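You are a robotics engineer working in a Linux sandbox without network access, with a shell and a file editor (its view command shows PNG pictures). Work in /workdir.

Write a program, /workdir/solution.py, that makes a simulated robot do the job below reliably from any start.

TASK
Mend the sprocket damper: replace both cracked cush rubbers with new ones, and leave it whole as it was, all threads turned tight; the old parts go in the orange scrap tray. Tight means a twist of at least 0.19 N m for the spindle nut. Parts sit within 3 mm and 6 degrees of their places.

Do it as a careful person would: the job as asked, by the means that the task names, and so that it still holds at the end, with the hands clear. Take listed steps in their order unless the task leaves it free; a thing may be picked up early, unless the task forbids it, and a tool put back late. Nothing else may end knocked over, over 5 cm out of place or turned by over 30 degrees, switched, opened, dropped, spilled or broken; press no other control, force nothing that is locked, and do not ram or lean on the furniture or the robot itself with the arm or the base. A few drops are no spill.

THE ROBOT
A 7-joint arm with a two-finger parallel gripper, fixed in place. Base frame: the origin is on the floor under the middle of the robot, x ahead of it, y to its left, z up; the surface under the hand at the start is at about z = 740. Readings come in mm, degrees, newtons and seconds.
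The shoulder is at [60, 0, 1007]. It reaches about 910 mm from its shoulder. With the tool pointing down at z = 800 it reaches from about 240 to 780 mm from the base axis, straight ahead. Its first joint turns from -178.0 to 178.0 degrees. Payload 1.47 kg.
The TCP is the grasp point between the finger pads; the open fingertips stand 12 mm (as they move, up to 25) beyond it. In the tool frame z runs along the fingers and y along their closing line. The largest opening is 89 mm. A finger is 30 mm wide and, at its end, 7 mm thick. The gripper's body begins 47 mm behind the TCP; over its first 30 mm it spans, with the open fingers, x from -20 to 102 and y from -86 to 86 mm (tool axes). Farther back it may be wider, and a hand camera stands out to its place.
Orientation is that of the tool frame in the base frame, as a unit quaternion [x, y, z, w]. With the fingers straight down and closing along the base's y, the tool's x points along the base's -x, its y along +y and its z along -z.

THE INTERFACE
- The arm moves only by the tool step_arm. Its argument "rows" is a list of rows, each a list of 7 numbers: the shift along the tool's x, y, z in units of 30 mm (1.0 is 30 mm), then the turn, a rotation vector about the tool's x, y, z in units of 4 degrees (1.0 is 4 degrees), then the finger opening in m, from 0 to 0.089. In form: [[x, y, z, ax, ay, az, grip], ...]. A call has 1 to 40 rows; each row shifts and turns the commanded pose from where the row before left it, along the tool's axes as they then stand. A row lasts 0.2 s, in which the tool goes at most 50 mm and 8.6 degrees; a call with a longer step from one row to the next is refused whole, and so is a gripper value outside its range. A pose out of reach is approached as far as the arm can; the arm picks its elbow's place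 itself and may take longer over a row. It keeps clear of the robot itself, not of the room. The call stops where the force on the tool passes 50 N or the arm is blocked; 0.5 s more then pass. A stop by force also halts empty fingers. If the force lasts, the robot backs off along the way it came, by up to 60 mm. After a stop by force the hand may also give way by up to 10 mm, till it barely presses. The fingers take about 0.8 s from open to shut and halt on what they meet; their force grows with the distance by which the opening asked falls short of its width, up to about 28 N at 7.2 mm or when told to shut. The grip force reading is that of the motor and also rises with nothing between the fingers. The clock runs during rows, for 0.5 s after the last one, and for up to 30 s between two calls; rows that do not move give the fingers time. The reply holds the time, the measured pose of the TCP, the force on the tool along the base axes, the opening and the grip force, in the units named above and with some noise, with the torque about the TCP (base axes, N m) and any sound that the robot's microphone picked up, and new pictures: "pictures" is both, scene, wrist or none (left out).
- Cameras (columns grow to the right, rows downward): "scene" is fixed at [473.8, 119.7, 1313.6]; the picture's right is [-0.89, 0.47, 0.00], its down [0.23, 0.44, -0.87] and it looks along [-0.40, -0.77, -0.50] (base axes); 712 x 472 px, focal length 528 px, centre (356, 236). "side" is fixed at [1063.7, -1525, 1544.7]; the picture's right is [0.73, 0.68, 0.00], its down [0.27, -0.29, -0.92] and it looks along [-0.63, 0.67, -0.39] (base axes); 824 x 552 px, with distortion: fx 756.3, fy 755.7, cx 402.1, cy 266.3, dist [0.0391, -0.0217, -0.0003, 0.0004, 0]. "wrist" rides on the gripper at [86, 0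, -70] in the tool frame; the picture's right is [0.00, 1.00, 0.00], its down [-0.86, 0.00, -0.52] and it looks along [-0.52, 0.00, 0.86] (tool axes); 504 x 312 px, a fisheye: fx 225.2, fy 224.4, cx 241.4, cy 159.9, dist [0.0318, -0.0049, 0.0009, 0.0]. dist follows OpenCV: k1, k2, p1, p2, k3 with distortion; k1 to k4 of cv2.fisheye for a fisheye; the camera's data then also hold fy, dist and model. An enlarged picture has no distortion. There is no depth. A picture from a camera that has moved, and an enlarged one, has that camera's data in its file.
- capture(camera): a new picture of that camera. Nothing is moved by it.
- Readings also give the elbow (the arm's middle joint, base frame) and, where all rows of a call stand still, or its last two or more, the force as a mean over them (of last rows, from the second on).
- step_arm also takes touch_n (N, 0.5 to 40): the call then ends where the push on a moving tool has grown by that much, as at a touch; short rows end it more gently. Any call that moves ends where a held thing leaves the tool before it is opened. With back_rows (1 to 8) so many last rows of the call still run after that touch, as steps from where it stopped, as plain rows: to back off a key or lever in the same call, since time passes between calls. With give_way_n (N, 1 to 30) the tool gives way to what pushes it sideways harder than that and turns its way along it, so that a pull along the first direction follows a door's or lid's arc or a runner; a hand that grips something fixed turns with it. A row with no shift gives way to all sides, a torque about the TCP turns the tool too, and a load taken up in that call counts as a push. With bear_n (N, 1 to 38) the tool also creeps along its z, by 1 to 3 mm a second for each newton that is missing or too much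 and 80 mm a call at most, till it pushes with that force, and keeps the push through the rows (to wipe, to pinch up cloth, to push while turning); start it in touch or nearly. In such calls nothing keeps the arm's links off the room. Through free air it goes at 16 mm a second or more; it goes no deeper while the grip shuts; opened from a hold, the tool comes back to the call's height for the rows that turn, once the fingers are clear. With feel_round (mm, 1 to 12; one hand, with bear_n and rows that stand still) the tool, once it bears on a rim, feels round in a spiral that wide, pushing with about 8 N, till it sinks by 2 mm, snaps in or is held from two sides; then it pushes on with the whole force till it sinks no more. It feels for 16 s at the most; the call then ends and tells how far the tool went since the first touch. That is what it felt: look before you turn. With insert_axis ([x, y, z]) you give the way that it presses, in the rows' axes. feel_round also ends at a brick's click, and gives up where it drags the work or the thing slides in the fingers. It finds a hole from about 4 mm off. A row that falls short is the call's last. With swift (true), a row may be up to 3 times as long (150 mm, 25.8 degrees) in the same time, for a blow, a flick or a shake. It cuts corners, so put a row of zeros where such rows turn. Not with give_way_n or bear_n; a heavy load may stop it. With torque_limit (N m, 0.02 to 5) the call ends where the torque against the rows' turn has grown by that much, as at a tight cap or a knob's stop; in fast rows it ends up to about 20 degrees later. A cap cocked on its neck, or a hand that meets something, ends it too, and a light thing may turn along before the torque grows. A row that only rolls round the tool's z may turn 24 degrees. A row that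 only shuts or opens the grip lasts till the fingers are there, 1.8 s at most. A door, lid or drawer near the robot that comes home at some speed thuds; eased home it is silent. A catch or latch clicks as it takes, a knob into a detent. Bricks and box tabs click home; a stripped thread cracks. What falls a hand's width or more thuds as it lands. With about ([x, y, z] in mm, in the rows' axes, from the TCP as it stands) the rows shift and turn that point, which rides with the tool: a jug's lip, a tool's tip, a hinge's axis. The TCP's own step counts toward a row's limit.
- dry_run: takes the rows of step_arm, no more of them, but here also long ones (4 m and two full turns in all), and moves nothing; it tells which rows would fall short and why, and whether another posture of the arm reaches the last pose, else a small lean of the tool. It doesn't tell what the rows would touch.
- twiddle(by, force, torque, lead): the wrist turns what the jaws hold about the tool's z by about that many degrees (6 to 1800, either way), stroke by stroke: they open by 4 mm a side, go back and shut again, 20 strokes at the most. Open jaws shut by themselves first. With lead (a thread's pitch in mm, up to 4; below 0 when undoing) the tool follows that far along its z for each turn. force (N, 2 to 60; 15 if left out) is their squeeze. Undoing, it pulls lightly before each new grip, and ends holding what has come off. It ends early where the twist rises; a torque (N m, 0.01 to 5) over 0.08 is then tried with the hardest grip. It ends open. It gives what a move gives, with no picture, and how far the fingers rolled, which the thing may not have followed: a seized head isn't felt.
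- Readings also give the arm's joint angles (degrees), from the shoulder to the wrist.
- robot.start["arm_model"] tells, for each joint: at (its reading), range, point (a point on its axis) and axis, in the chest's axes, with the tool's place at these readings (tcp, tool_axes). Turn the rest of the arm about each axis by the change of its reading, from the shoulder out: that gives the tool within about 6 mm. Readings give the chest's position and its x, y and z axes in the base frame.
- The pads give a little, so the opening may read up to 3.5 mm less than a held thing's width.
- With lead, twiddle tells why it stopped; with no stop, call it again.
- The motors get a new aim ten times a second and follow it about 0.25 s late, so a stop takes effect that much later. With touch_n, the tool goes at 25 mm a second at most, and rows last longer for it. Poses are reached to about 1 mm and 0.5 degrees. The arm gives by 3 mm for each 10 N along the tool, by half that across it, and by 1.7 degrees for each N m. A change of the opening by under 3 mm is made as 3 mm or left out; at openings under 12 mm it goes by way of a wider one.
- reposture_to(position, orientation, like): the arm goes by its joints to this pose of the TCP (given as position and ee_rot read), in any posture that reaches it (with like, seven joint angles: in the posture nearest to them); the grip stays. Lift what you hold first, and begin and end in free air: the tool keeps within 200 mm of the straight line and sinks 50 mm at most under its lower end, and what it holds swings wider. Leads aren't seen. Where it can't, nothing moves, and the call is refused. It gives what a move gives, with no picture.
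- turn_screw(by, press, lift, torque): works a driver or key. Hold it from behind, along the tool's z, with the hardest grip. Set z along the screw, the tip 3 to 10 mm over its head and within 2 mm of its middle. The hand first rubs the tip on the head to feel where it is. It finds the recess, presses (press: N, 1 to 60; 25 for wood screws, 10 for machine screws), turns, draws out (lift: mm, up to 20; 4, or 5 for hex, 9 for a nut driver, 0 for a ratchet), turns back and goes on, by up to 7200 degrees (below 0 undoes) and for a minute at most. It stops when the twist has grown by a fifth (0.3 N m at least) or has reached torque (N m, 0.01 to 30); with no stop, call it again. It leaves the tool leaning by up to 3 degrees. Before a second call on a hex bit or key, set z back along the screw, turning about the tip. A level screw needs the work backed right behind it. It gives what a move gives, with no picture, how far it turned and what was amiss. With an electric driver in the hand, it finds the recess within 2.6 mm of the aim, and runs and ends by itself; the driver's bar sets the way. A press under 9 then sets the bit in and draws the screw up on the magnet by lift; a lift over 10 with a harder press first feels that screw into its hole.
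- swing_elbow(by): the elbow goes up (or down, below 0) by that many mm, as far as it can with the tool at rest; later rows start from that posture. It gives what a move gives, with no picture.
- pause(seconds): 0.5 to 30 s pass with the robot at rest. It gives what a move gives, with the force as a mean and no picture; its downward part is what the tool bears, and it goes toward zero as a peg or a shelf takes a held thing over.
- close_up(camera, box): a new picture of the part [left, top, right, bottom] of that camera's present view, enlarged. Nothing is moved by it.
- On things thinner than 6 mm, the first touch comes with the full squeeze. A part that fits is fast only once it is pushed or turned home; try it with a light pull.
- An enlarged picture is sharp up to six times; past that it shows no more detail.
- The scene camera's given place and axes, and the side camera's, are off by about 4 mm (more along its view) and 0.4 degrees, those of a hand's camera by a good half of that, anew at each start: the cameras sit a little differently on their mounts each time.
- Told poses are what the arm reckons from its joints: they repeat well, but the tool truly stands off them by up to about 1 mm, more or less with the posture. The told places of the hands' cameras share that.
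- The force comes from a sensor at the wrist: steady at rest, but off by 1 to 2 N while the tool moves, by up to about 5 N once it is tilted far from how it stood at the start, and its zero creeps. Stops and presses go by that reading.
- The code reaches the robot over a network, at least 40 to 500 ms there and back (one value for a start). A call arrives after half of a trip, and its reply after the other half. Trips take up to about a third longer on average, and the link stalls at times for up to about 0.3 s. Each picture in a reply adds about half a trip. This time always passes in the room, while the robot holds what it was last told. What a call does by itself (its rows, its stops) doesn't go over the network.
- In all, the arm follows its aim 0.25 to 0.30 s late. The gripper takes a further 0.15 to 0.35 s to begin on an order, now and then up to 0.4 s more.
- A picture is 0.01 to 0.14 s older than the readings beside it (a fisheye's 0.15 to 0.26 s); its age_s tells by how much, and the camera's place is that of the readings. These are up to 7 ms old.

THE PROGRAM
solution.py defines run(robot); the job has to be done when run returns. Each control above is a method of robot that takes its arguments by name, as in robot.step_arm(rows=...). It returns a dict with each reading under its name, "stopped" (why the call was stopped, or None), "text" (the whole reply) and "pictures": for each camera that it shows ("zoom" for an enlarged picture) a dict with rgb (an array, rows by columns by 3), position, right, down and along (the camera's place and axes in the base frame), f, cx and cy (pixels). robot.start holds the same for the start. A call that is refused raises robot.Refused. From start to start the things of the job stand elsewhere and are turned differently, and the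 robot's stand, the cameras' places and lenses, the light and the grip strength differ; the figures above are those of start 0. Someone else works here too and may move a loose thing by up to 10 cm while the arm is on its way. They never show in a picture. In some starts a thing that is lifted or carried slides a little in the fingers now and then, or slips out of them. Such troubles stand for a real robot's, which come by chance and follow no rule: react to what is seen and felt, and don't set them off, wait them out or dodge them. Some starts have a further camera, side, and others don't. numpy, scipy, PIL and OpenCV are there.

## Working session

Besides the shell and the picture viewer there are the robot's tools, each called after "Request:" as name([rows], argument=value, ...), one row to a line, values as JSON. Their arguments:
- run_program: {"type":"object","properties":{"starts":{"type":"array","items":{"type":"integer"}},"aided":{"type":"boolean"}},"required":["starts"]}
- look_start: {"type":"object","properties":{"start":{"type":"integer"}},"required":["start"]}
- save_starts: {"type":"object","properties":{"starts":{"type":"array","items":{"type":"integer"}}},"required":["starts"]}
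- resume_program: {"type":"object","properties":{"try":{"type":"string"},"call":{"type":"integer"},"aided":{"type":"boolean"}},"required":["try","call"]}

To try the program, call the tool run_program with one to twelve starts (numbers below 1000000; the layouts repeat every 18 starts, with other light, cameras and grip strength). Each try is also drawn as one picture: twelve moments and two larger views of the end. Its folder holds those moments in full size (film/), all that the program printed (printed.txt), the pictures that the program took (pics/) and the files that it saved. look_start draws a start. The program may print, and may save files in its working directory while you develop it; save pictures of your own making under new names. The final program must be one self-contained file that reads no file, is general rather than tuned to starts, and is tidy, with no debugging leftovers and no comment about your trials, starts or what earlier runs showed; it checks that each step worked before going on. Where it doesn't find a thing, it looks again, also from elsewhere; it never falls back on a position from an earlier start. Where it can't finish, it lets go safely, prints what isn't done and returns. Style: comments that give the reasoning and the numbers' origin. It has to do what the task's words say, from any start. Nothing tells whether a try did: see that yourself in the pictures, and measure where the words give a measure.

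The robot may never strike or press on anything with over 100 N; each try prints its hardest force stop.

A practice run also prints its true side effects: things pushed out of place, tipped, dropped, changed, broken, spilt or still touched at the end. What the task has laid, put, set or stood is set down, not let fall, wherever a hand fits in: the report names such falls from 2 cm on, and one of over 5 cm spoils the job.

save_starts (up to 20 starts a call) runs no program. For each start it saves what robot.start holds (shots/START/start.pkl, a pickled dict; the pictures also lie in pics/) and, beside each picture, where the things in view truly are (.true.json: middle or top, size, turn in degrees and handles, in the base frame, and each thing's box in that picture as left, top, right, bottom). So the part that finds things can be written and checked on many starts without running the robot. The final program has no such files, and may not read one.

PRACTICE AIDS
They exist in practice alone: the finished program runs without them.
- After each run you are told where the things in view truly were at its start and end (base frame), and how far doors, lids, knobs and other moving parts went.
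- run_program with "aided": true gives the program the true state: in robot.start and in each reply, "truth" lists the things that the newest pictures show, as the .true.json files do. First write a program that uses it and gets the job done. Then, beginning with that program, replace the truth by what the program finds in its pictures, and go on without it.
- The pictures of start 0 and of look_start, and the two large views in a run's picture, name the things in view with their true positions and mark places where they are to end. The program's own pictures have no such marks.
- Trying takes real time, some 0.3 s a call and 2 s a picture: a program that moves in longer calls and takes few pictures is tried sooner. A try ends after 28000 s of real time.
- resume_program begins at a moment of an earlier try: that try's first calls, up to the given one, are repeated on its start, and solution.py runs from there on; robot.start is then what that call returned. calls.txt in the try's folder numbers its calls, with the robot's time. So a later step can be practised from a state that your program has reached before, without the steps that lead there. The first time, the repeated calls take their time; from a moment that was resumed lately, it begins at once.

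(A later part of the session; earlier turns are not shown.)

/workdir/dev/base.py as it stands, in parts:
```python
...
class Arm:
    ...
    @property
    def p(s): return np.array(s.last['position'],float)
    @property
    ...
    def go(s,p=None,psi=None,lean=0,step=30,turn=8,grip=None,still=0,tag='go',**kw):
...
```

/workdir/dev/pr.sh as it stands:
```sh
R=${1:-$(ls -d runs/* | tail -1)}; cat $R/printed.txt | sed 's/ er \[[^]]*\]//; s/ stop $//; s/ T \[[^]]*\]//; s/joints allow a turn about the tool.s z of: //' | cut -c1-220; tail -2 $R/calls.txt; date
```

Request:
resume_program(try="014_start0", call=18, aided=true)

```text
start 0: the program ran to its end; ended at 468 s after 33 calls; force stops 0; side effects: none; picture: runs/016_start0/film.png
truly, at the start (base frame, mm): black cush rubber middle [193.0, -469.0, 753.0], turned -89.0 degrees; black cush rubber middle [100.0, -606.0, 819.0], turned 90.0 degrees; black cush rubber middle [205.0, -296.0, 753.0], turned -70.0 degrees; black cush rubber middle [51.0, -538.0, 819.0], turned 90.0 degrees; sprocket carrier middle [65.0, -580.0, 840.0], turned 90.0 degrees; wheel spacer middle [65.0, -580.0, 874.0], turned 90.0 degrees; spindle washer middle [65.0, -580.0, 884.0], turned 90.0 degrees; spindle nut middle [65.0, -580.0, 893.0], turned 90.0 degrees; cracked cush rubber middle [51.0, -622.0, 819.0], turned 90.0 degrees; cracked cush rubber middle [100.0, -554.0, 819.0], turned 90.0 degrees; w scrap top [89.0, -394.0, 744.0], turned 86.0 degrees; orange scrap tray middle [89.0, -394.0, 755.0], turned 86.0 degrees; sprocket damper leaflet middle [-136.0, -497.0, 873.0], turned 90.0 degrees
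truly, at the end (base frame, mm): black cush rubber middle [193.0, -469.0, 753.0], turned -89.0 degrees; black cush rubber middle [100.0, -606.0, 819.0], turned 90.0 degrees; black cush rubber middle [205.0, -296.0, 753.0], turned -70.0 degrees; black cush rubber middle [51.0, -538.0, 819.0], turned 90.0 degrees; sprocket carrier middle [65.0, -580.0, 840.0], turned 90.0 degrees; wheel spacer middle [65.0, -580.0, 874.0], turned 89.0 degrees; spindle washer middle [65.0, -580.0, 884.0], turned 88.0 degrees; spindle nut middle [65.0, -580.0, 893.0], turned 106.0 degrees; cracked cush rubber middle [51.0, -622.0, 819.0], turned 90.0 degrees; cracked cush rubber middle [100.0, -554.0, 819.0], turned 90.0 degrees; w scrap top [89.0, -394.0, 744.0], turned 86.0 degrees; sprocket damper leaflet middle [-136.0, -497.0, 873.0], turned 90.0 degrees; orange scrap tray middle [89.0, -394.0, 755.0], turned 86.0 degrees
80.0, 893.0] 112.0 0
jaw 0 t 412.1 p [64.6, -579.3, 914.2] e [0. 0. 0.] er [ 0.  -0.  -0.1] psi 143.3 F [-0.3, -0.6, 0.6] T [-0.31, -0.06, -0.12] gap 24.4 28.1 q7 108.8 stop 
      Tz [-0.07, 0.05, 0.03] 142.8 24.0
      Tz [-0.23, -0.09, 0.13] 142.1 24.0
      Tz [0.08, -0.17, 0.21] 141.5 24.0
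jaw 38 t 416.9 p [64.6, -579.3, 914.2] e [-0.1  0.   0. ] er [ 0.  -0.  -0.6] psi 140.9 F [-0.1, 0.3, 0.5] T [-0.05, -0.03, 0.0] gap 38.4 0.1 q7 111.0 stop 
    T spindle nut [65.0, -580.0, 893.0] 112.0 0
twiddle {'by': 180, 'lead': 1.5, 'torque': 0.45} t 428.9 p [65.1, -579.7, 914.0] e [ 0.4 -0.4 -0.2] er [ 0.  -0.  -3.8] psi 137.7 F [-0.3, 0.1, 0.5] T [-0.03, -0.06, 0.0] gap 36.4 0.1 q7 114.1 stop the twist at the wrist rose to the torqu
   >> mean force: [-0.25, 0.13, 0.48] | fingers rolled: 1.0 | strokes: 2 | stopped: the twist at the wrist rose to the torque asked for
    T spindle nut [65.0, -580.0, 893.0] 108.0 0
jaw 0 t 430.4 p [65.1, -579.7, 914.1] e [0.  0.  0.1] er [0.1 0.1 0. ] psi 137.7 F [-0.7, 0.6, 1.2] T [0.11, -0.24, -0.03] gap 24.0 28.0 q7 114.0 stop 
      Tz [-0.15, -0.02, 0.4] 137.4 24.0
      Tz [-0.12, -0.04, 0.45] 136.8 24.0
      Tz [0.04, -0.1, 0.38] 136.0 24.4
jaw 38 t 435.1 p [65.1, -579.7, 914.0] e [0. 0. 0.] er [ 0.  -0.  -0.5] psi 135.4 F [-0.1, 0.3, 0.6] T [-0.05, -0.03, 0.0] gap 37.6 0.1 q7 116.1 stop 
    T spindle nut [65.0, -580.0, 893.0] 107.0 0
twiddle {'by': 180, 'lead': 1.5, 'torque': 0.6} t 459.1 p [64.5, -579.4, 915.1] e [-0.6  0.3  1.1] er [ -2.3   0.7 115.3] psi -108.7 F [-0.4, 0.1, 0.7] T [-0.02, -0.07, 0.0] gap 37.2 0.1 q7 7.9 stop the twist at the wrist rose to the torqu
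   >> mean force: [-0.27, 0.19, 0.78] | fingers rolled: 89.0 | strokes: 3 | stopped: the twist at the wrist rose to the torque asked for
    T spindle nut [65.0, -580.0, 893.0] 107.0 0
jaw 0 t 460.6 p [64.5, -579.3, 915.1] e [0.  0.1 0. ] er [-0.  -0.   0.2] psi -108.6 F [-0.3, 0.2, 0.9] T [0.05, 0.0, 0.11] gap 25.2 27.4 q7 7.8 stop 
      Tz [0.13, 0.11, 0.41] -108.8 25.2
      Tz [-0.18, -0.11, 0.33] -109.7 25.2
      Tz [-0.16, -0.06, 0.47] -110.7 25.6
jaw 38 t 465.3 p [64.5, -579.2, 915.0] e [-0.1  0.1  0. ] er [-0.2 -0.5 -0.5] psi -111.2 F [-0.4, 0.1, 0.9] T [-0.03, -0.08, 0.0] gap 38.4 0.1 q7 10.2 stop 
    T spindle nut [65.0, -580.0, 893.0] 106.0 0
go t 467.5 p [64.1, -579.7, 974.9] e [-0.4 -0.5 -0.1] er [-0.  -0.6 -0.5] psi -111.2 F [0.0, 0.4, 0.7] T [-0.07, -0.02, 0.0] gap 38.4 0.0 q7 12.2 stop 
    T spindle nut [65.0, -580.0, 893.0] 106.0 0
```

```bash
cd /workdir && sh dev/pr.sh | head -14 | cut -c1-170
```

```text
twiddle {'by': 180, 'lead': 1.5, 'torque': 0.35} t 392.5 p [64.4, -579.3, 914.3] e [0.1 0.1 0. ] psi 150.8 F [0.2, 0.3, 0.8] gap 36.4 0.2 q7 101.9 stop the twist at the w
   >> mean force: [0.25, 0.3, 0.83] | fingers rolled: 1.0 | strokes: 2 | stopped: the twist at the wrist rose to the torque asked for
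    T spindle nut [65.0, -580.0, 893.0] 120.0 0
jaw 0 t 394.0 p [64.4, -579.3, 914.3] e [0. 0. 0.] psi 150.8 F [0.8, 2.2, 2.6] gap 24.0 27.6 q7 101.9
      Tz [0.08, 0.02, 0.17] 150.5 24.0
      Tz [-0.2, 0.14, 0.16] 149.8 24.0
      Tz [-0.23, 0.21, 0.34] 149.2 24.0
jaw 38 t 398.7 p [64.5, -579.3, 914.3] e [0. 0. 0.] psi 148.5 F [0.1, 0.0, 0.8] gap 38.4 0.1 q7 104.0
    T spindle nut [65.0, -580.0, 893.0] 119.0 0
twiddle {'by': 180, 'lead': 1.5, 'torque': 0.35} t 410.9 p [64.6, -579.3, 914.2] e [ 0.1  0.  -0.1] psi 143.4 F [-0.1, 0.2, 0.7] gap 37.2 0.0 q7 108.7 stop the twist at t
   >> mean force: [0.11, 0.34, 0.64] | fingers rolled: 1.0 | strokes: 2 | stopped: the twist at the wrist rose to the torque asked for
    T spindle nut [65.0, -580.0, 893.0] 112.0 0
jaw 0 t 412.1 p [64.6, -579.3, 914.2] e [0. 0. 0.] psi 143.3 F [-0.3, -0.6, 0.6] gap 24.4 28.1 q7 108.8
      Tz [-0.07, 0.05, 0.03] 142.8 24.0
```

```bash
mkdir -p /workdir/src && cd /workdir && cat > src/a_head.py <<'EOF'
import cv2
import numpy as np
from scipy import ndimage
from scipy.optimize import least_squares
from scipy.spatial.transform import Rotation


def wrap(angle, period=360.0):
    return (angle + period / 2) % period - period / 2


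def unit(angle):
    a = np.radians(angle)
    return np.stack([np.cos(a), np.sin(a)], -1)


def turned(xy, angle):
    c, s = unit(angle)
    return np.asarray(xy, float) @ np.array([[c, s], [-s, c]])


def bearing(xy):
    return np.degrees(np.arctan2(xy[1], xy[0]))


def norm(v):
    return np.linalg.norm(v, axis=-1)


def at(xy, z):
    xy = np.asarray(xy, float)[..., :2]
    return np.concatenate([xy, np.broadcast_to(np.asarray(z, float)[..., None], xy.shape[:-1] + (1,))], -1)


def grid(centre, half, step):
    n = int(round(half / step))
    ticks = np.arange(-n, n + 1) * step
    return np.stack(np.meshgrid(centre[0] + ticks, centre[1] + ticks), -1)

EOF
cat > src/b_vision.py <<'EOF'

class View:
    def __init__(self, picture, mount=np.zeros(6)):
        self.picture = picture
        self.rgb = np.asarray(picture['rgb'], np.float32)
        axes = np.array([picture[k] for k in ('right', 'down', 'along')], float).T
        self.origin = np.asarray(picture['position'], float) + axes @ mount[:3]
        self.axes = axes @ Rotation.from_rotvec(mount[3:], degrees=True).as_matrix()

    def project(self, points):
        p = self.picture
        x, y, z = np.moveaxis((points - self.origin) @ self.axes, -1, 0)
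        k = p.get('dist')
        if p.get('model') == 'fisheye':
            r = np.hypot(x, y) + 1e-9
            t = np.arctan2(r, z)
            s = t * np.polyval([*k[3::-1], 1], t * t) / r
            u, v = x * s, y * s
        else:
            z = np.maximum(z, 1e-3)
            u, v = np.clip(x / z, -2, 2), np.clip(y / z, -2, 2)
            if k is not None:
                r2 = np.minimum(u * u + v * v, 1)
                s = 1 + r2 * (k[0] + r2 * (k[1] + r2 * k[4]))
                u, v = (u * s + 2 * k[2] * u * v + k[3] * (r2 + 2 * u * u),
                        v * s + 2 * k[3] * u * v + k[2] * (r2 + 2 * v * v))
        return np.stack([p['f'] * u + p['cx'], p.get('fy', p['f']) * v + p['cy']], -1)

    def sample(self, points):
        uv = self.project(points).astype(np.float32)
        h, w = self.rgb.shape[:2]
        seen = (uv[..., 0] > 1) & (uv[..., 0] < w - 2) & (uv[..., 1] > 1) & (uv[..., 1] < h - 2)
        flat = uv.reshape(uv.shape[0], -1, 2)
        rgb = cv2.remap(self.rgb, flat, None, cv2.INTER_CUBIC, borderMode=cv2.BORDER_REPLICATE)
        return np.clip(rgb, 0, 255).reshape(uv.shape[:-1] + (3,)), seen

    def drop(self, rays, z):
        rays = rays @ self.axes.T
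        return self.origin[:2] + rays[..., :2] * ((z - self.origin[2]) / rays[..., 2])[..., None]


def circle(radius, z, centre=(0, 0), count=36, hidden_behind=False):
    normals = unit(np.arange(count) * 360 / count)
    return np.column_stack([at(centre + radius * normals, z), normals, np.full(count, hidden_behind)])


def polygon(sides, across, z, centre=(0, 0), angle=0, count=6, hidden_behind=False):
    along = np.tile((np.arange(count) + 0.5) / count - 0.5, sides) * 0.85 * across * np.tan(np.pi / sides)
    normals = unit(angle + np.repeat(np.arange(sides), count) * 360 / sides)
    xy = centre + normals * across / 2 + turned(normals, 90) * along[:, None]
    return np.column_stack([at(xy, z), normals, np.full(len(xy), hidden_behind)])


def placed(model, pose, view=None):
    points = at(turned(model[:, :2], pose[3]), model[:, 2]) + pose[:3]
    normals = turned(model[:, 3:5], pose[3])
    if view is None:
        return points, normals
    shown = (model[:, 5] == 0) | (np.sum((view.origin - points)[:, :2] * normals, 1) > 10)
    return points, normals, shown


def edge_field(view, xy, z, step):
    rgb, seen = view.sample(at(xy, z))
    image = cv2.GaussianBlur(np.log(rgb + 25), (0, 0), 0.8)
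    gy, gx = np.gradient(image, axis=(0, 1))
    field = ((gx + 1j * gy) ** 2).sum(-1) / ((gx * gx + gy * gy).sum(-1) + 0.03 ** 2)
    return ndimage.gaussian_filter(field * seen, 0.5).astype(np.complex64)


def search(view, model, centre, z, half, step, yaws=(0,)):
    n = int(round(half / step))
    pad = int(norm(model[:, :2]).max() / step) + 2
    xy = grid(centre, (n + pad) * step, step)
    fields = {h: edge_field(view, xy, z + h, step) for h in set(model[:, 2])}
    scores = []
    for yaw in yaws:
        points, normals, shown = placed(model, np.array([*centre[:2], z, yaw]), view)
        cells = np.round((points[:, :2] - centre[:2]) / step).astype(int) + pad
        total = 0
        for (i, j), (nx, ny), h in zip(cells[shown], normals[shown], model[shown, 2]):
            total = total + fields[h][j:j + 2 * n + 1, i:i + 2 * n + 1] * np.complex64((nx - 1j * ny) ** 2)
        scores.append(total.real / shown.sum())
    scores = np.array(scores)
    k, j, i = np.unravel_index(scores.argmax(), scores.shape)
    return np.array([*xy[j + pad, i + pad], z, yaws[k]]), scores[k, j, i]


def edges(view, model, pose, reach):
    points, normals, shown = placed(model, pose, view)
    offsets = np.linspace(-reach - 0.3, reach + 0.3, 2 * int(reach * 10) + 7)
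    across = at(normals, 0)[:, None, None] * offsets[:, None, None]
    along = at(turned(normals, 90), 0)[:, None, None] * np.linspace(-0.6, 0.6, 5)[:, None]
    rgb, seen = view.sample(points[:, None, None] + across + along)
    profile = rgb.mean(2)
    slope = norm(ndimage.gaussian_filter1d(profile, 2, axis=1, order=1, mode='nearest'))
    k = np.argmax(slope * np.exp(-0.5 * (offsets / reach) ** 2), 1).clip(1, len(offsets) - 2)
    rows = np.arange(len(k))
    for _ in range(3):
        k = (k + (slope[rows, k + 1] > slope[rows, k]) - (slope[rows, k - 1] > slope[rows, k])).clip(1, len(offsets) - 2)
    a, b, c = slope[rows, k - 1], slope[rows, k], slope[rows, k + 1]
    shift = offsets[k] + (offsets[1] - offsets[0]) * (0.5 * (a - c) / np.minimum(a - 2 * b + c, -1e-6)).clip(-1, 1)
    weight = (b / (profile.mean((1, 2)) + 25) / 0.03).clip(0, 1) * shown * seen.all((1, 2)) * (b >= np.maximum(a, c))
    return points + at(normals, 0) * shift[:, None], weight


def fit(views, model, pose, reaches=(1.5, 0.8)):
    pose = np.array(pose, float)
    for reach in reaches:
        found = [edges(view, model, pose, reach) for view in views]

        def misses(p):
            points, normals = placed(model, np.array([p[0], p[1], pose[2], p[2]]))
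            return np.concatenate([np.sum((e - points)[:, :2] * normals, 1) * w for e, w in found]
                                  + [1e-3 * (p - pose[[0, 1, 3]])])

        pose[[0, 1, 3]] = least_squares(misses, pose[[0, 1, 3]], loss='cauchy', f_scale=0.2).x
    return pose

EOF
cat > dev/lib.py <<'EOF'
import glob,pickle,sys,time,json,os
for _f in sorted(glob.glob('/workdir/src/*.py')): exec(compile(open(_f).read(),_f,'exec'))
np.set_printoptions(precision=2,suppress=True,linewidth=170)
def tr(r,name): return [t for t in r['truth'] if name in t['name']]
def save(im,f='/workdir/pics/m.png'): cv2.imwrite(f,np.clip(im,0,255).astype(np.uint8)[...,::-1])
def tile(ims,cols):
    H=max(i.shape[0] for i in ims); W=max(i.shape[1] for i in ims)
    ims=[np.pad(i,((0,H-i.shape[0]),(0,W-i.shape[1]),(0,0))) for i in ims]
    ims+= [ims[0]*0]*(-len(ims)%cols)
    return np.vstack([np.hstack(ims[k:k+cols]) for k in range(0,len(ims),cols)])
SURV=[19,20,22,24,27,28,29,31,33,35]
def surv(s): return pickle.load(open(f'/workdir/runs/013_start{s}/survey.pkl','rb'))
EOF
cat > dev/g2.py <<'EOF'
exec(open('/workdir/dev/lib.py').read())
def spro(g):
    hr,hR,baf,bz=g
    return np.vstack([circle(hr,0,hR*unit(a+36),16) for a in 72*np.arange(5)]+[polygon(6,baf,bz,44*unit(a),-0+a*0+B,3) for a in 72*np.arange(5)])
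for B in (0,30):
  for s in SURV[:3]:
    st,out=surv(s); c=tr(st,'carrier')[0]
    m=spro((7.8,47.3,13,4))
    for r,z,z2 in out[:2]:
        t=time.time()
        p,sc=search(View(r['pictures']['wrist']),m,np.array(c['centre'][:2]),846,25,1.0,c['yaw']+90+np.arange(-36,36,3.))
        q=fit([View(z['pictures']['zoom'])],m,p)
        print(B,s,p-[*c['centre'],c['yaw']],'%.2f'%sc,q-[*c['centre'],c['yaw']],'%.2f'%(time.time()-t))
EOF
python dev/g2.py
```

```text
0 19 [-2. -3.  6. 90.] 0.76 [-1.59 -2.19  6.   90.02] 0.07
0 19 [ 2.  0.  6. 90.] 0.74 [ 1.74 -0.39  6.   89.94] 0.06
0 20 [ 0.  1.  6. 90.] 0.77 [ 1.7   1.52  6.   89.68] 0.06
0 20 [ 1.  0.  6. 90.] 0.72 [ 2.05 -1.17  6.   89.75] 0.06
0 22 [-3. -1.  6. 90.] 0.82 [-1.45 -2.25  6.   89.82] 0.06
0 22 [ 2. -3.  6. 90.] 0.84 [ 2.26 -1.65  6.   89.69] 0.05
30 19 [-2. -3.  6. 90.] 0.66 [-1.52 -2.21  6.   90.26] 0.06
30 19 [ 2.  0.  6. 90.] 0.62 [ 1.73 -0.29  6.   89.94] 0.06
30 20 [ 0.  1.  6. 90.] 0.65 [ 0.66  1.8   6.   89.87] 0.06
30 20 [ 2.  1.  6. 90.] 0.61 [ 1.91 -1.03  6.   89.73] 0.06
30 22 [-3. -1.  6. 90.] 0.72 [-1.96 -2.11  6.   89.75] 0.07
30 22 [ 1. -3.  6. 90.] 0.73 [ 1.54 -2.93  6.   89.76] 0.06
```

```bash
cd /workdir && cat > dev/g3.py <<'EOF'
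exec(open('/workdir/dev/lib.py').read())
names='plateA plateZ holeR ringR holeZ bossR redR washR nutA nutHole tipR tipZ'.split()
g0=np.array([170,6,7.8,47.3,106,24,18.75,17.7,24,7.65,4.5,166.])
def models(g):
    return [polygon(4,g[0],g[1],count=16),
      np.vstack([circle(g[2],g[4],g[3]*unit(a+36),16) for a in 72*np.arange(5)]+[circle(g[5],126),circle(g[6],126)]),
      np.vstack([circle(g[7],146)]),
      np.vstack([polygon(6,g[8],161),circle(g[9],161,count=24),circle(g[10],g[11],count=24)])]
for s in SURV:
    st,out=surv(s); c=tr(st,'carrier')[0]; C=np.array(c['centre'][:2]); y=c['yaw']
    poses=np.array([[*C,740,y],[*C,740,y+90],[*C,740,0],[*C,740,y]])
    g=g0.copy(); mount=np.zeros(6)
    for it,reach in enumerate((0,1.5,1.0,0.7,0.7)):
        obs=[]
        for r,z,z2 in out:
            for k,m in enumerate(models(g)):
                v=View((z if k<2 else z2)['pictures']['zoom'],mount); p=poses[k]
                if it==0:
                    if k in(0,2): continue
                    p,_=search(v,m,C,740,8,0.5,[p[3]]); 
                e,w=edges(v,m,p,reach or 1)
                obs.append((v.picture,k,(e-v.origin)@v.axes,w))
        def res(x):
            gg=x[18:] if it>2 else g0; M=models(gg); o=[]
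            for pic,k,rays,w in obs:
                v=View({**pic,'rgb':0},x[:6]); P,N=placed(M[k],np.array([*x[6+3*k:8+3*k],740,x[8+3*k]]))
                o.append(np.sum((v.drop(rays,P[:,2])-P[:,:2])*N,1)*w)
            return np.concatenate(o+[x[:3]/2*.2,x[3:6]/.25*.2,1e-3*(x-x0)])
        x0=np.r_[mount,poses[:,[0,1,3]].ravel(),g]
        r=least_squares(res,x0,loss='cauchy',f_scale=0.2 if it else 1); x=r.x
        mount=x[:6]; poses[:,[0,1,3]]=x[6:18].reshape(4,3); g=x[18:] if it>2 else g0
    print(s,'mount',mount,'rms %.2f'%np.median(abs(r.fun[r.fun!=0])),'c',(poses[:,:2]-C).ravel(),'yaw',wrap(poses[[0,1,3],3]-y,30)); print('    ',g)
print(names)
EOF
time python dev/g3.py
```

```text
19 mount [ 2.23  1.21 -1.42  0.25  0.06 -0.11] rms 0.05 c [-0.76 -0.13 -0.7   0.02 -0.66  0.04 -0.63 -0.  ] yaw [0.09 0.08 0.07]
     [169.07   4.57   8.24  48.32 104.52  23.64  18.62  -0.    23.62   7.7    4.27 166.56]
20 mount [-0.78  1.03 -1.64  0.47 -0.22 -0.04] rms 0.08 c [ 0.65  0.36  0.5   0.07  0.45 -0.    0.42  0.  ] yaw [-0.24 -0.25 -0.44]
     [170.82   3.02   8.29  48.77 103.9   23.85  18.8    0.    23.83   7.77   4.33 166.6 ]
22 mount [ 3.7  -0.9   6.88  0.03 -0.29 -0.05] rms 0.09 c [-0.05 -0.3   0.48 -0.51  0.29 -0.11  0.26 -0.18] yaw [-0.34 -0.15 -0.2 ]
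     [171.58  -3.96   7.34  47.13 103.07  23.3   18.18  -0.    23.19   7.57   4.19 166.36]
24 mount [10.09  0.63  0.67  0.37 -4.1   7.11] rms 0.06 c [ 0.81 -1.07  0.78 -0.92  0.75 -0.82  0.82 -0.82] yaw [-8.17 -8.13 -8.11]
     [169.77   4.51   8.26  48.6  104.07  23.81  18.66   0.    23.8    7.76   4.31 166.55]
27 mount [ 2.52 -2.86 -2.7  -0.77  0.24 -0.08] rms 0.08 c [ 1.09  1.04 -0.56 -0.57 -0.46 -0.6  -0.45 -0.56] yaw [-0.29  0.26  0.18]
     [174.27  -0.46   7.89  49.28 101.73  24.28  19.03   0.01  24.48   7.98   4.44 166.59]
28 mount [-0.9   2.57 -0.98  0.41  0.11  0.08] rms 0.08 c [-0.19  0.58  1.04 -0.65  0.85 -0.54  0.92 -0.52] yaw [0.17 0.06 0.12]
     [171.86   4.02   8.26  48.46 104.52  23.71  18.66  -0.    23.72   7.76   4.3  166.52]
29 mount [ 0.13  2.47  1.41 -0.06  0.1   0.09] rms 0.07 c [ 0.11  0.22 -0.98 -0.81 -0.92 -0.95 -0.93 -0.86] yaw [ 0.    0.18 -0.05]
     [174.27  -2.02   7.49  48.69 102.03  24.14  18.99  -0.    24.22   7.88   4.41 166.68]
31 mount [ 0.37 -1.73 -2.15 -0.12  0.02 -0.11] rms 0.08 c [-0.24 -0.12 -0.37  0.24 -0.45  0.15 -0.41  0.23] yaw [0.36 0.31 0.37]
     [172.81   2.1    7.54  48.99 102.33  24.29  19.1    0.    24.44   7.96   4.43 166.59]
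33 mount [-0.75  1.05 -0.55  0.12 -0.02  0.05] rms 0.06 c [-0.49 -0.82 -0.81 -1.28 -0.7  -1.33 -0.62 -1.34] yaw [0.02 0.05 0.06]
     [170.61   2.74   8.28  48.68 104.94  23.84  18.78  -0.    23.91   7.81   4.34 166.51]
35 mount [-24.45   3.86   2.5    0.87   8.8  -14.78] rms 0.07 c [-1.67 -0.94 -1.74 -1.07 -1.71 -1.15 -1.72 -1.11] yaw [-12.88 -12.75 -12.83]
     [169.68   3.39   8.21  48.29 103.92  23.63  18.6    0.    23.54   7.69   4.27 166.57]
['plateA', 'plateZ', 'holeR', 'ringR', 'holeZ', 'bossR', 'redR', 'washR', 'nutA', 'nutHole', 'tipR', 'tipZ']
real	0m43.286s
user	1m24.810s
sys	0m0.168s
```

```bash
cd /workdir && python - <<'EOF'
import re
s=open('src/b_vision.py').read()
i=s.index('def fit(views')
s=s[:i]+'''def robust_step(slopes, misses, weights, stiffness, pull=0.0):
    step = np.zeros(slopes.shape[1])
    for scale in (1.0, 0.5, 0.3, 0.2, 0.2):
        w = weights / (1 + ((misses - slopes @ step) / scale) ** 2)
        step = np.linalg.solve(slopes.T @ (slopes * w[:, None]) + np.diag(stiffness),
                               slopes.T @ (w * misses) + stiffness * pull)
    return step


def pose_slopes(points, normals, pose):
    lever = turned(points[:, :2] - pose[:2], 90) * np.pi / 180
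    return np.column_stack([normals, np.sum(lever * normals, 1)])


def fit(views, model, pose, reaches=(1.5, 0.8)):
    pose = np.array(pose, float)
    for reach in reaches:
        points, normals = placed(model, pose)
        found, weights = zip(*[edges(view, model, pose, reach) for view in views])
        misses = np.sum((np.array(found) - points)[..., :2] * normals, -1).ravel()
        slopes = np.tile(pose_slopes(points, normals, pose), (len(views), 1))
        pose[[0, 1, 3]] += robust_step(slopes, misses, np.concatenate(weights), np.array([0.05, 0.05, 0.002]))
    return pose

'''
open('src/b_vision.py','w').write(s)
EOF
cat > dev/g3.py <<'EOF'
exec(open('/workdir/dev/lib.py').read())
names='plateA plateZ holeR ringR holeZ bossR redR washR nutA nutHole tipR tipZ'.split()
g=np.array([170,5,8.25,48.5,104,23.8,18.75,17.7,23.8,7.75,4.3,166.5])
def models(g):
    return [polygon(4,g[0],g[1],count=16),
      np.vstack([circle(g[2],g[4],g[3]*unit(a+36),16) for a in 72*np.arange(5)]+[circle(g[5],126),circle(g[6],126)]),
      np.vstack([circle(g[7],146)]),
      np.vstack([polygon(6,g[8],161),circle(g[9],161,count=24),circle(g[10],g[11],count=24)])]
D=[surv(s) for s in SURV]; X=[];CC=[]
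for st,out in D:
    c=tr(st,'carrier')[0]; C=np.array(c['centre'][:2]); y=c['yaw']; CC.append((C,y))
    X.append(np.r_[np.zeros(6),C,y,C,y+90,C,0,C,y])
X=np.array(X); n=len(D)
for it,reach in enumerate((0,2,1.5,1.0,0.7,0.7,0.7)):
    J=[];Rr=[];W=[]
    for si,(st,out) in enumerate(D):
        x=X[si]; obs=[]
        for r,z,z2 in out:
            for k,m in enumerate(models(g)):
                v=View((z if k<2 else z2)['pictures']['zoom'],x[:6]); p=np.array([*x[6+3*k:8+3*k],740,x[8+3*k]])
                P0,N=placed(m,p)
                if it==0:
                    if k in(0,2): continue
                    p,_=search(v,m,CC[si][0],740,8,0.5,[p[3]])
                e,w=edges(v,m,p,reach or 1)
                obs.append(({**v.picture,'rgb':0},k,(e-v.origin)@v.axes,w,N))
        def res(y):
            M=models(y[18:]); o=[]
            for pic,k,rays,w,N in obs:
                P,_=placed(M[k],np.array([*y[6+3*k:8+3*k],740,y[8+3*k]]))
                o.append(np.sum((View(pic,y[:6]).drop(rays,P[:,2])-P[:,:2])*N,1))
            return np.concatenate(o)
        y=np.r_[x,g]; r0=res(y); j=np.array([(res(y-1e-3*e)-res(y+1e-3*e))/2e-3 for e in np.eye(30)]).T
        Jf=np.zeros((len(r0),18*n+12)); Jf[:,18*si:18*si+18]=j[:,:18]; Jf[:,-12:]=j[:,18:]
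        J.append(Jf);Rr.append(r0);W.append(np.concatenate([o[3] for o in obs]))
    st_=np.r_[np.tile(np.r_[[.01]*3,[.6]*3,[1e-4]*12],n),[1e4 if it<3 else 1e-3]*12]
    pull=np.r_[np.hstack([-X[:,:6],np.zeros((n,12))]).ravel(),np.zeros(12)]
    d=robust_step(np.vstack(J),np.concatenate(Rr),np.concatenate(W),st_,pull)
    X+=d[:-12].reshape(n,18); g=g+d[-12:]
    print(it,g,np.median(abs(np.concatenate(Rr))))
for s,x,(C,y) in zip(SURV,X,CC): P=x[6:].reshape(4,3); print(s,x[:6],(P[:,:2]-C).ravel(),wrap(P[[0,1,3],2]-y,30))
print(names)
EOF
time python dev/g3.py
```

```text
0 [170.     5.     8.25  48.5  104.    23.8   18.75  17.7   23.8    7.75   4.3  166.5 ] 1.4682261194333446
1 [170.     5.     8.25  48.51 104.    23.8   18.75  17.7   23.8    7.75   4.3  166.5 ] 0.23340679225500494
2 [170.     5.     8.25  48.51 104.    23.8   18.75  17.7   23.8    7.75   4.3  166.5 ] 0.15886606883297408
3 [170.04   3.44   8.24  48.53 103.93  23.75  18.68  17.62  23.67   7.72   4.29 166.6 ] 0.13849457196053264
4 [170.31   3.73   8.3   48.74 104.07  23.86  18.78  17.71  23.82   7.78   4.32 166.59] 0.12252845136186119
5 [170.31   3.95   8.31  48.8  104.16  23.9   18.81  17.75  23.87   7.79   4.33 166.58] 0.11794149430936957
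6 [170.27   4.11   8.32  48.82 104.22  23.91  18.82  17.76  23.9    7.8    4.33 166.58] 0.11549319292238111
19 [ 2.22  1.01 -3.67  0.13  0.07 -0.16] [-0.8  -0.11 -0.75  0.05 -0.71  0.08 -0.68  0.02] [0.15 0.12 0.11]
20 [-0.84  0.44 -2.12  0.29 -0.2  -0.07] [0.66 0.33 0.46 0.05 0.43 0.01 0.42 0.01] [-0.23 -0.21 -0.39]
22 [ 3.17  0.25  0.9   0.19 -0.09 -0.26] [ 0.22 -0.12  0.04 -0.24  0.09 -0.07  0.13 -0.1 ] [0.12 0.   0.09]
24 [-1.7  -0.08 -0.78  0.3  -0.02  0.26] [ 0.42 -1.54  0.43 -1.37  0.38 -1.29  0.44 -1.26] [-0.15 -0.15 -0.12]
27 [ 2.44 -0.27  1.82  0.11  0.25 -0.1 ] [-0.73 -0.58 -0.51 -0.62 -0.4  -0.64 -0.36 -0.64] [0.32 0.31 0.2 ]
28 [-0.84  2.62 -2.48  0.37  0.1   0.07] [ 1.1  -0.7   1.01 -0.64  0.87 -0.5   0.89 -0.5 ] [0.06 0.06 0.1 ]
29 [-0.03  3.06  3.88  0.2   0.13  0.17] [-0.99 -0.98 -0.96 -0.8  -0.88 -0.99 -0.87 -0.88] [-0.06 -0.05 -0.05]
31 [ 0.34  0.35  2.38  0.61  0.05 -0.25] [-0.27  0.21 -0.36  0.18 -0.38  0.12 -0.33  0.14] [0.46 0.45 0.51]
33 [-0.96  1.85 -0.5   0.34  0.05 -0.02] [-1.37 -1.23 -0.83 -1.28 -0.69 -1.36 -0.63 -1.35] [0.1  0.13 0.16]
35 [ 0.09 -0.06 -2.21  0.56  0.23 -0.3 ] [-1.09  0.46 -1.12  0.34 -1.09  0.29 -1.08  0.28] [0.39 0.43 0.35]
['plateA', 'plateZ', 'holeR', 'ringR', 'holeZ', 'bossR', 'redR', 'washR', 'nutA', 'nutHole', 'tipR', 'tipZ']
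real	0m8.428s
user	0m9.189s
sys	0m0.435s
```

```bash
cd /workdir && cat > dev/g4.py <<'EOF'
exec(open('/workdir/dev/lib.py').read())
ims=[]
for s in (19,28,35):
    st,out=surv(s); c=tr(st,'carrier')[0]; C=np.array(c['centre'][:2])
    G=turned(grid((0,0),400,2.0),c['yaw'])+C
    for r,z,z2 in out:
        rgb,seen=View(r['pictures']['wrist']).sample(at(G,740)); ims.append((rgb*seen[...,None])[::-1])
save(tile(ims,4))
EOF
python dev/g4.py
```

```text
(no output)
```

View /workdir/pics/m.png

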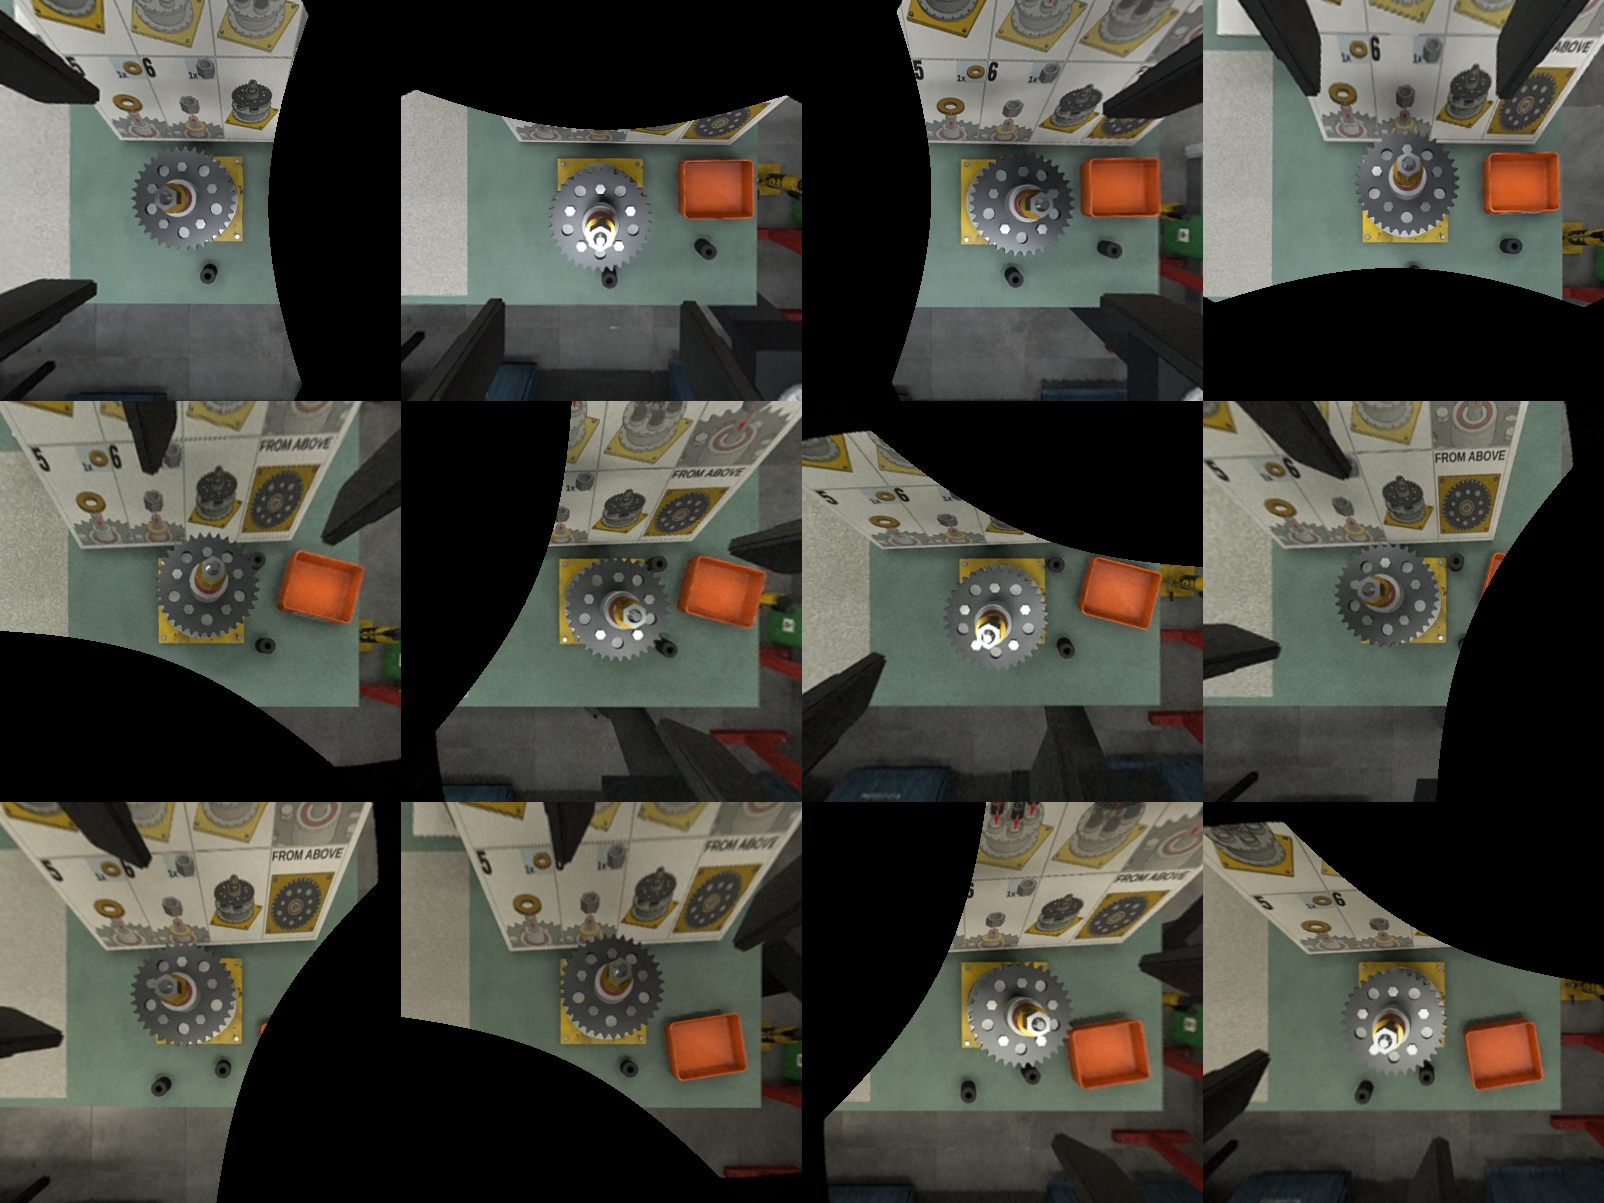

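```bash
cd /workdir && cat > dev/e12.py <<'EOF'
def run(robot):
    sys_=__import__('sys')
    a=Arm(robot); a.show=lambda *k:None
    c=robot.start['pictures']['side']; p=np.array([200,-380,1000.]); d=c['position']-p; b=np.degrees(np.arctan2(d[1],d[0]))
    out=[]
    for psi,g in ((b,40),(b,70),(b+90,40)):
        a.go(p,psi,grip=g,still=4)
        Q=p+[0,0,90]-c['position']; u=c['cx']+c['f']*(Q@c['right'])/(Q@c['along']); v=c['cy']+c['f']*(Q@c['down'])/(Q@c['along'])
        z=robot.close_up(camera='side',box=[u-90,v-90,u+90,v+90]); out.append((a.p,a.R,z['pictures']['zoom']))
    pickle.dump(out,open('hand.pkl','wb'))
EOF
cat dev/base.py dev/e12.py > solution.py
```

```text
(no output)
```

Request:
run_program(starts=[0], aided=true)

```text
start 0: the program ran to its end; ended at 11 s after 6 calls; force stops 0; side effects: none; picture: runs/017_start0/film.png
truly, at the start (base frame, mm): black cush rubber middle [193.0, -469.0, 753.0], turned -89.0 degrees; black cush rubber middle [100.0, -606.0, 819.0], turned 90.0 degrees; black cush rubber middle [205.0, -296.0, 753.0], turned -70.0 degrees; black cush rubber middle [51.0, -538.0, 819.0], turned 90.0 degrees; sprocket carrier middle [65.0, -580.0, 840.0], turned 90.0 degrees; wheel spacer middle [65.0, -580.0, 874.0], turned 90.0 degrees; spindle washer middle [65.0, -580.0, 884.0], turned 90.0 degrees; spindle nut middle [65.0, -580.0, 893.0], turned 90.0 degrees; cracked cush rubber middle [51.0, -622.0, 819.0], turned 90.0 degrees; cracked cush rubber middle [100.0, -554.0, 819.0], turned 90.0 degrees; w scrap top [89.0, -394.0, 744.0], turned 86.0 degrees; orange scrap tray middle [89.0, -394.0, 755.0], turned 86.0 degrees; sprocket damper leaflet middle [-136.0, -497.0, 873.0], turned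 90.0 degrees
truly, at the end (base frame, mm): black cush rubber middle [193.0, -469.0, 753.0], turned -89.0 degrees; black cush rubber middle [100.0, -606.0, 819.0], turned 90.0 degrees; black cush rubber middle [205.0, -296.0, 753.0], turned -70.0 degrees; black cush rubber middle [51.0, -538.0, 819.0], turned 90.0 degrees; sprocket carrier middle [65.0, -580.0, 840.0], turned 90.0 degrees; wheel spacer middle [65.0, -580.0, 874.0], turned 90.0 degrees; spindle washer middle [65.0, -580.0, 884.0], turned 90.0 degrees; spindle nut middle [65.0, -580.0, 893.0], turned 90.0 degrees; cracked cush rubber middle [51.0, -622.0, 819.0], turned 90.0 degrees; cracked cush rubber middle [100.0, -554.0, 819.0], turned 90.0 degrees; w scrap top [89.0, -394.0, 744.0], turned 86.0 degrees; orange scrap tray middle [89.0, -394.0, 755.0], turned 86.0 degrees; sprocket damper leaflet middle [-136.0, -497.0, 873.0], turned 90.0 degrees
```

```bash
cd /workdir && cat > dev/g5.py <<'EOF'
exec(open('/workdir/dev/lib.py').read())
out=pickle.load(open(sorted(glob.glob('runs/*/hand.pkl'))[-1],'rb')); ims=[]
for k,(p,R,z) in enumerate(out):
    G=grid((0,-90),140,0.5)
    P=p+G[...,:1]*R[:,1 if k<2 else 0]+G[...,1:]*R[:,2]
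    im=np.clip(255*(View(z).sample(P)[0]/255)**0.6,0,255).astype(np.uint8).copy()
    for v in range(-120,121,20):
        cv2.line(im,(280+2*v,0),(280+2*v,560),(255,255,0) if v==0 else (0,160,255),1); cv2.putText(im,str(v),(280+2*v-10,556),0,0.35,(255,255,255))
    for v in range(-220,41,20):
        y=280+2*(v+90); cv2.line(im,(0,y),(12,y),(255,255,0),1); cv2.line(im,(270,y),(290,y),(255,255,0),1); cv2.putText(im,str(v),(12,y+4),0,0.35,(255,255,255))
    ims.append(im)
save(tile(ims,3))
EOF
python dev/g5.py
```

```text
(no output)
```

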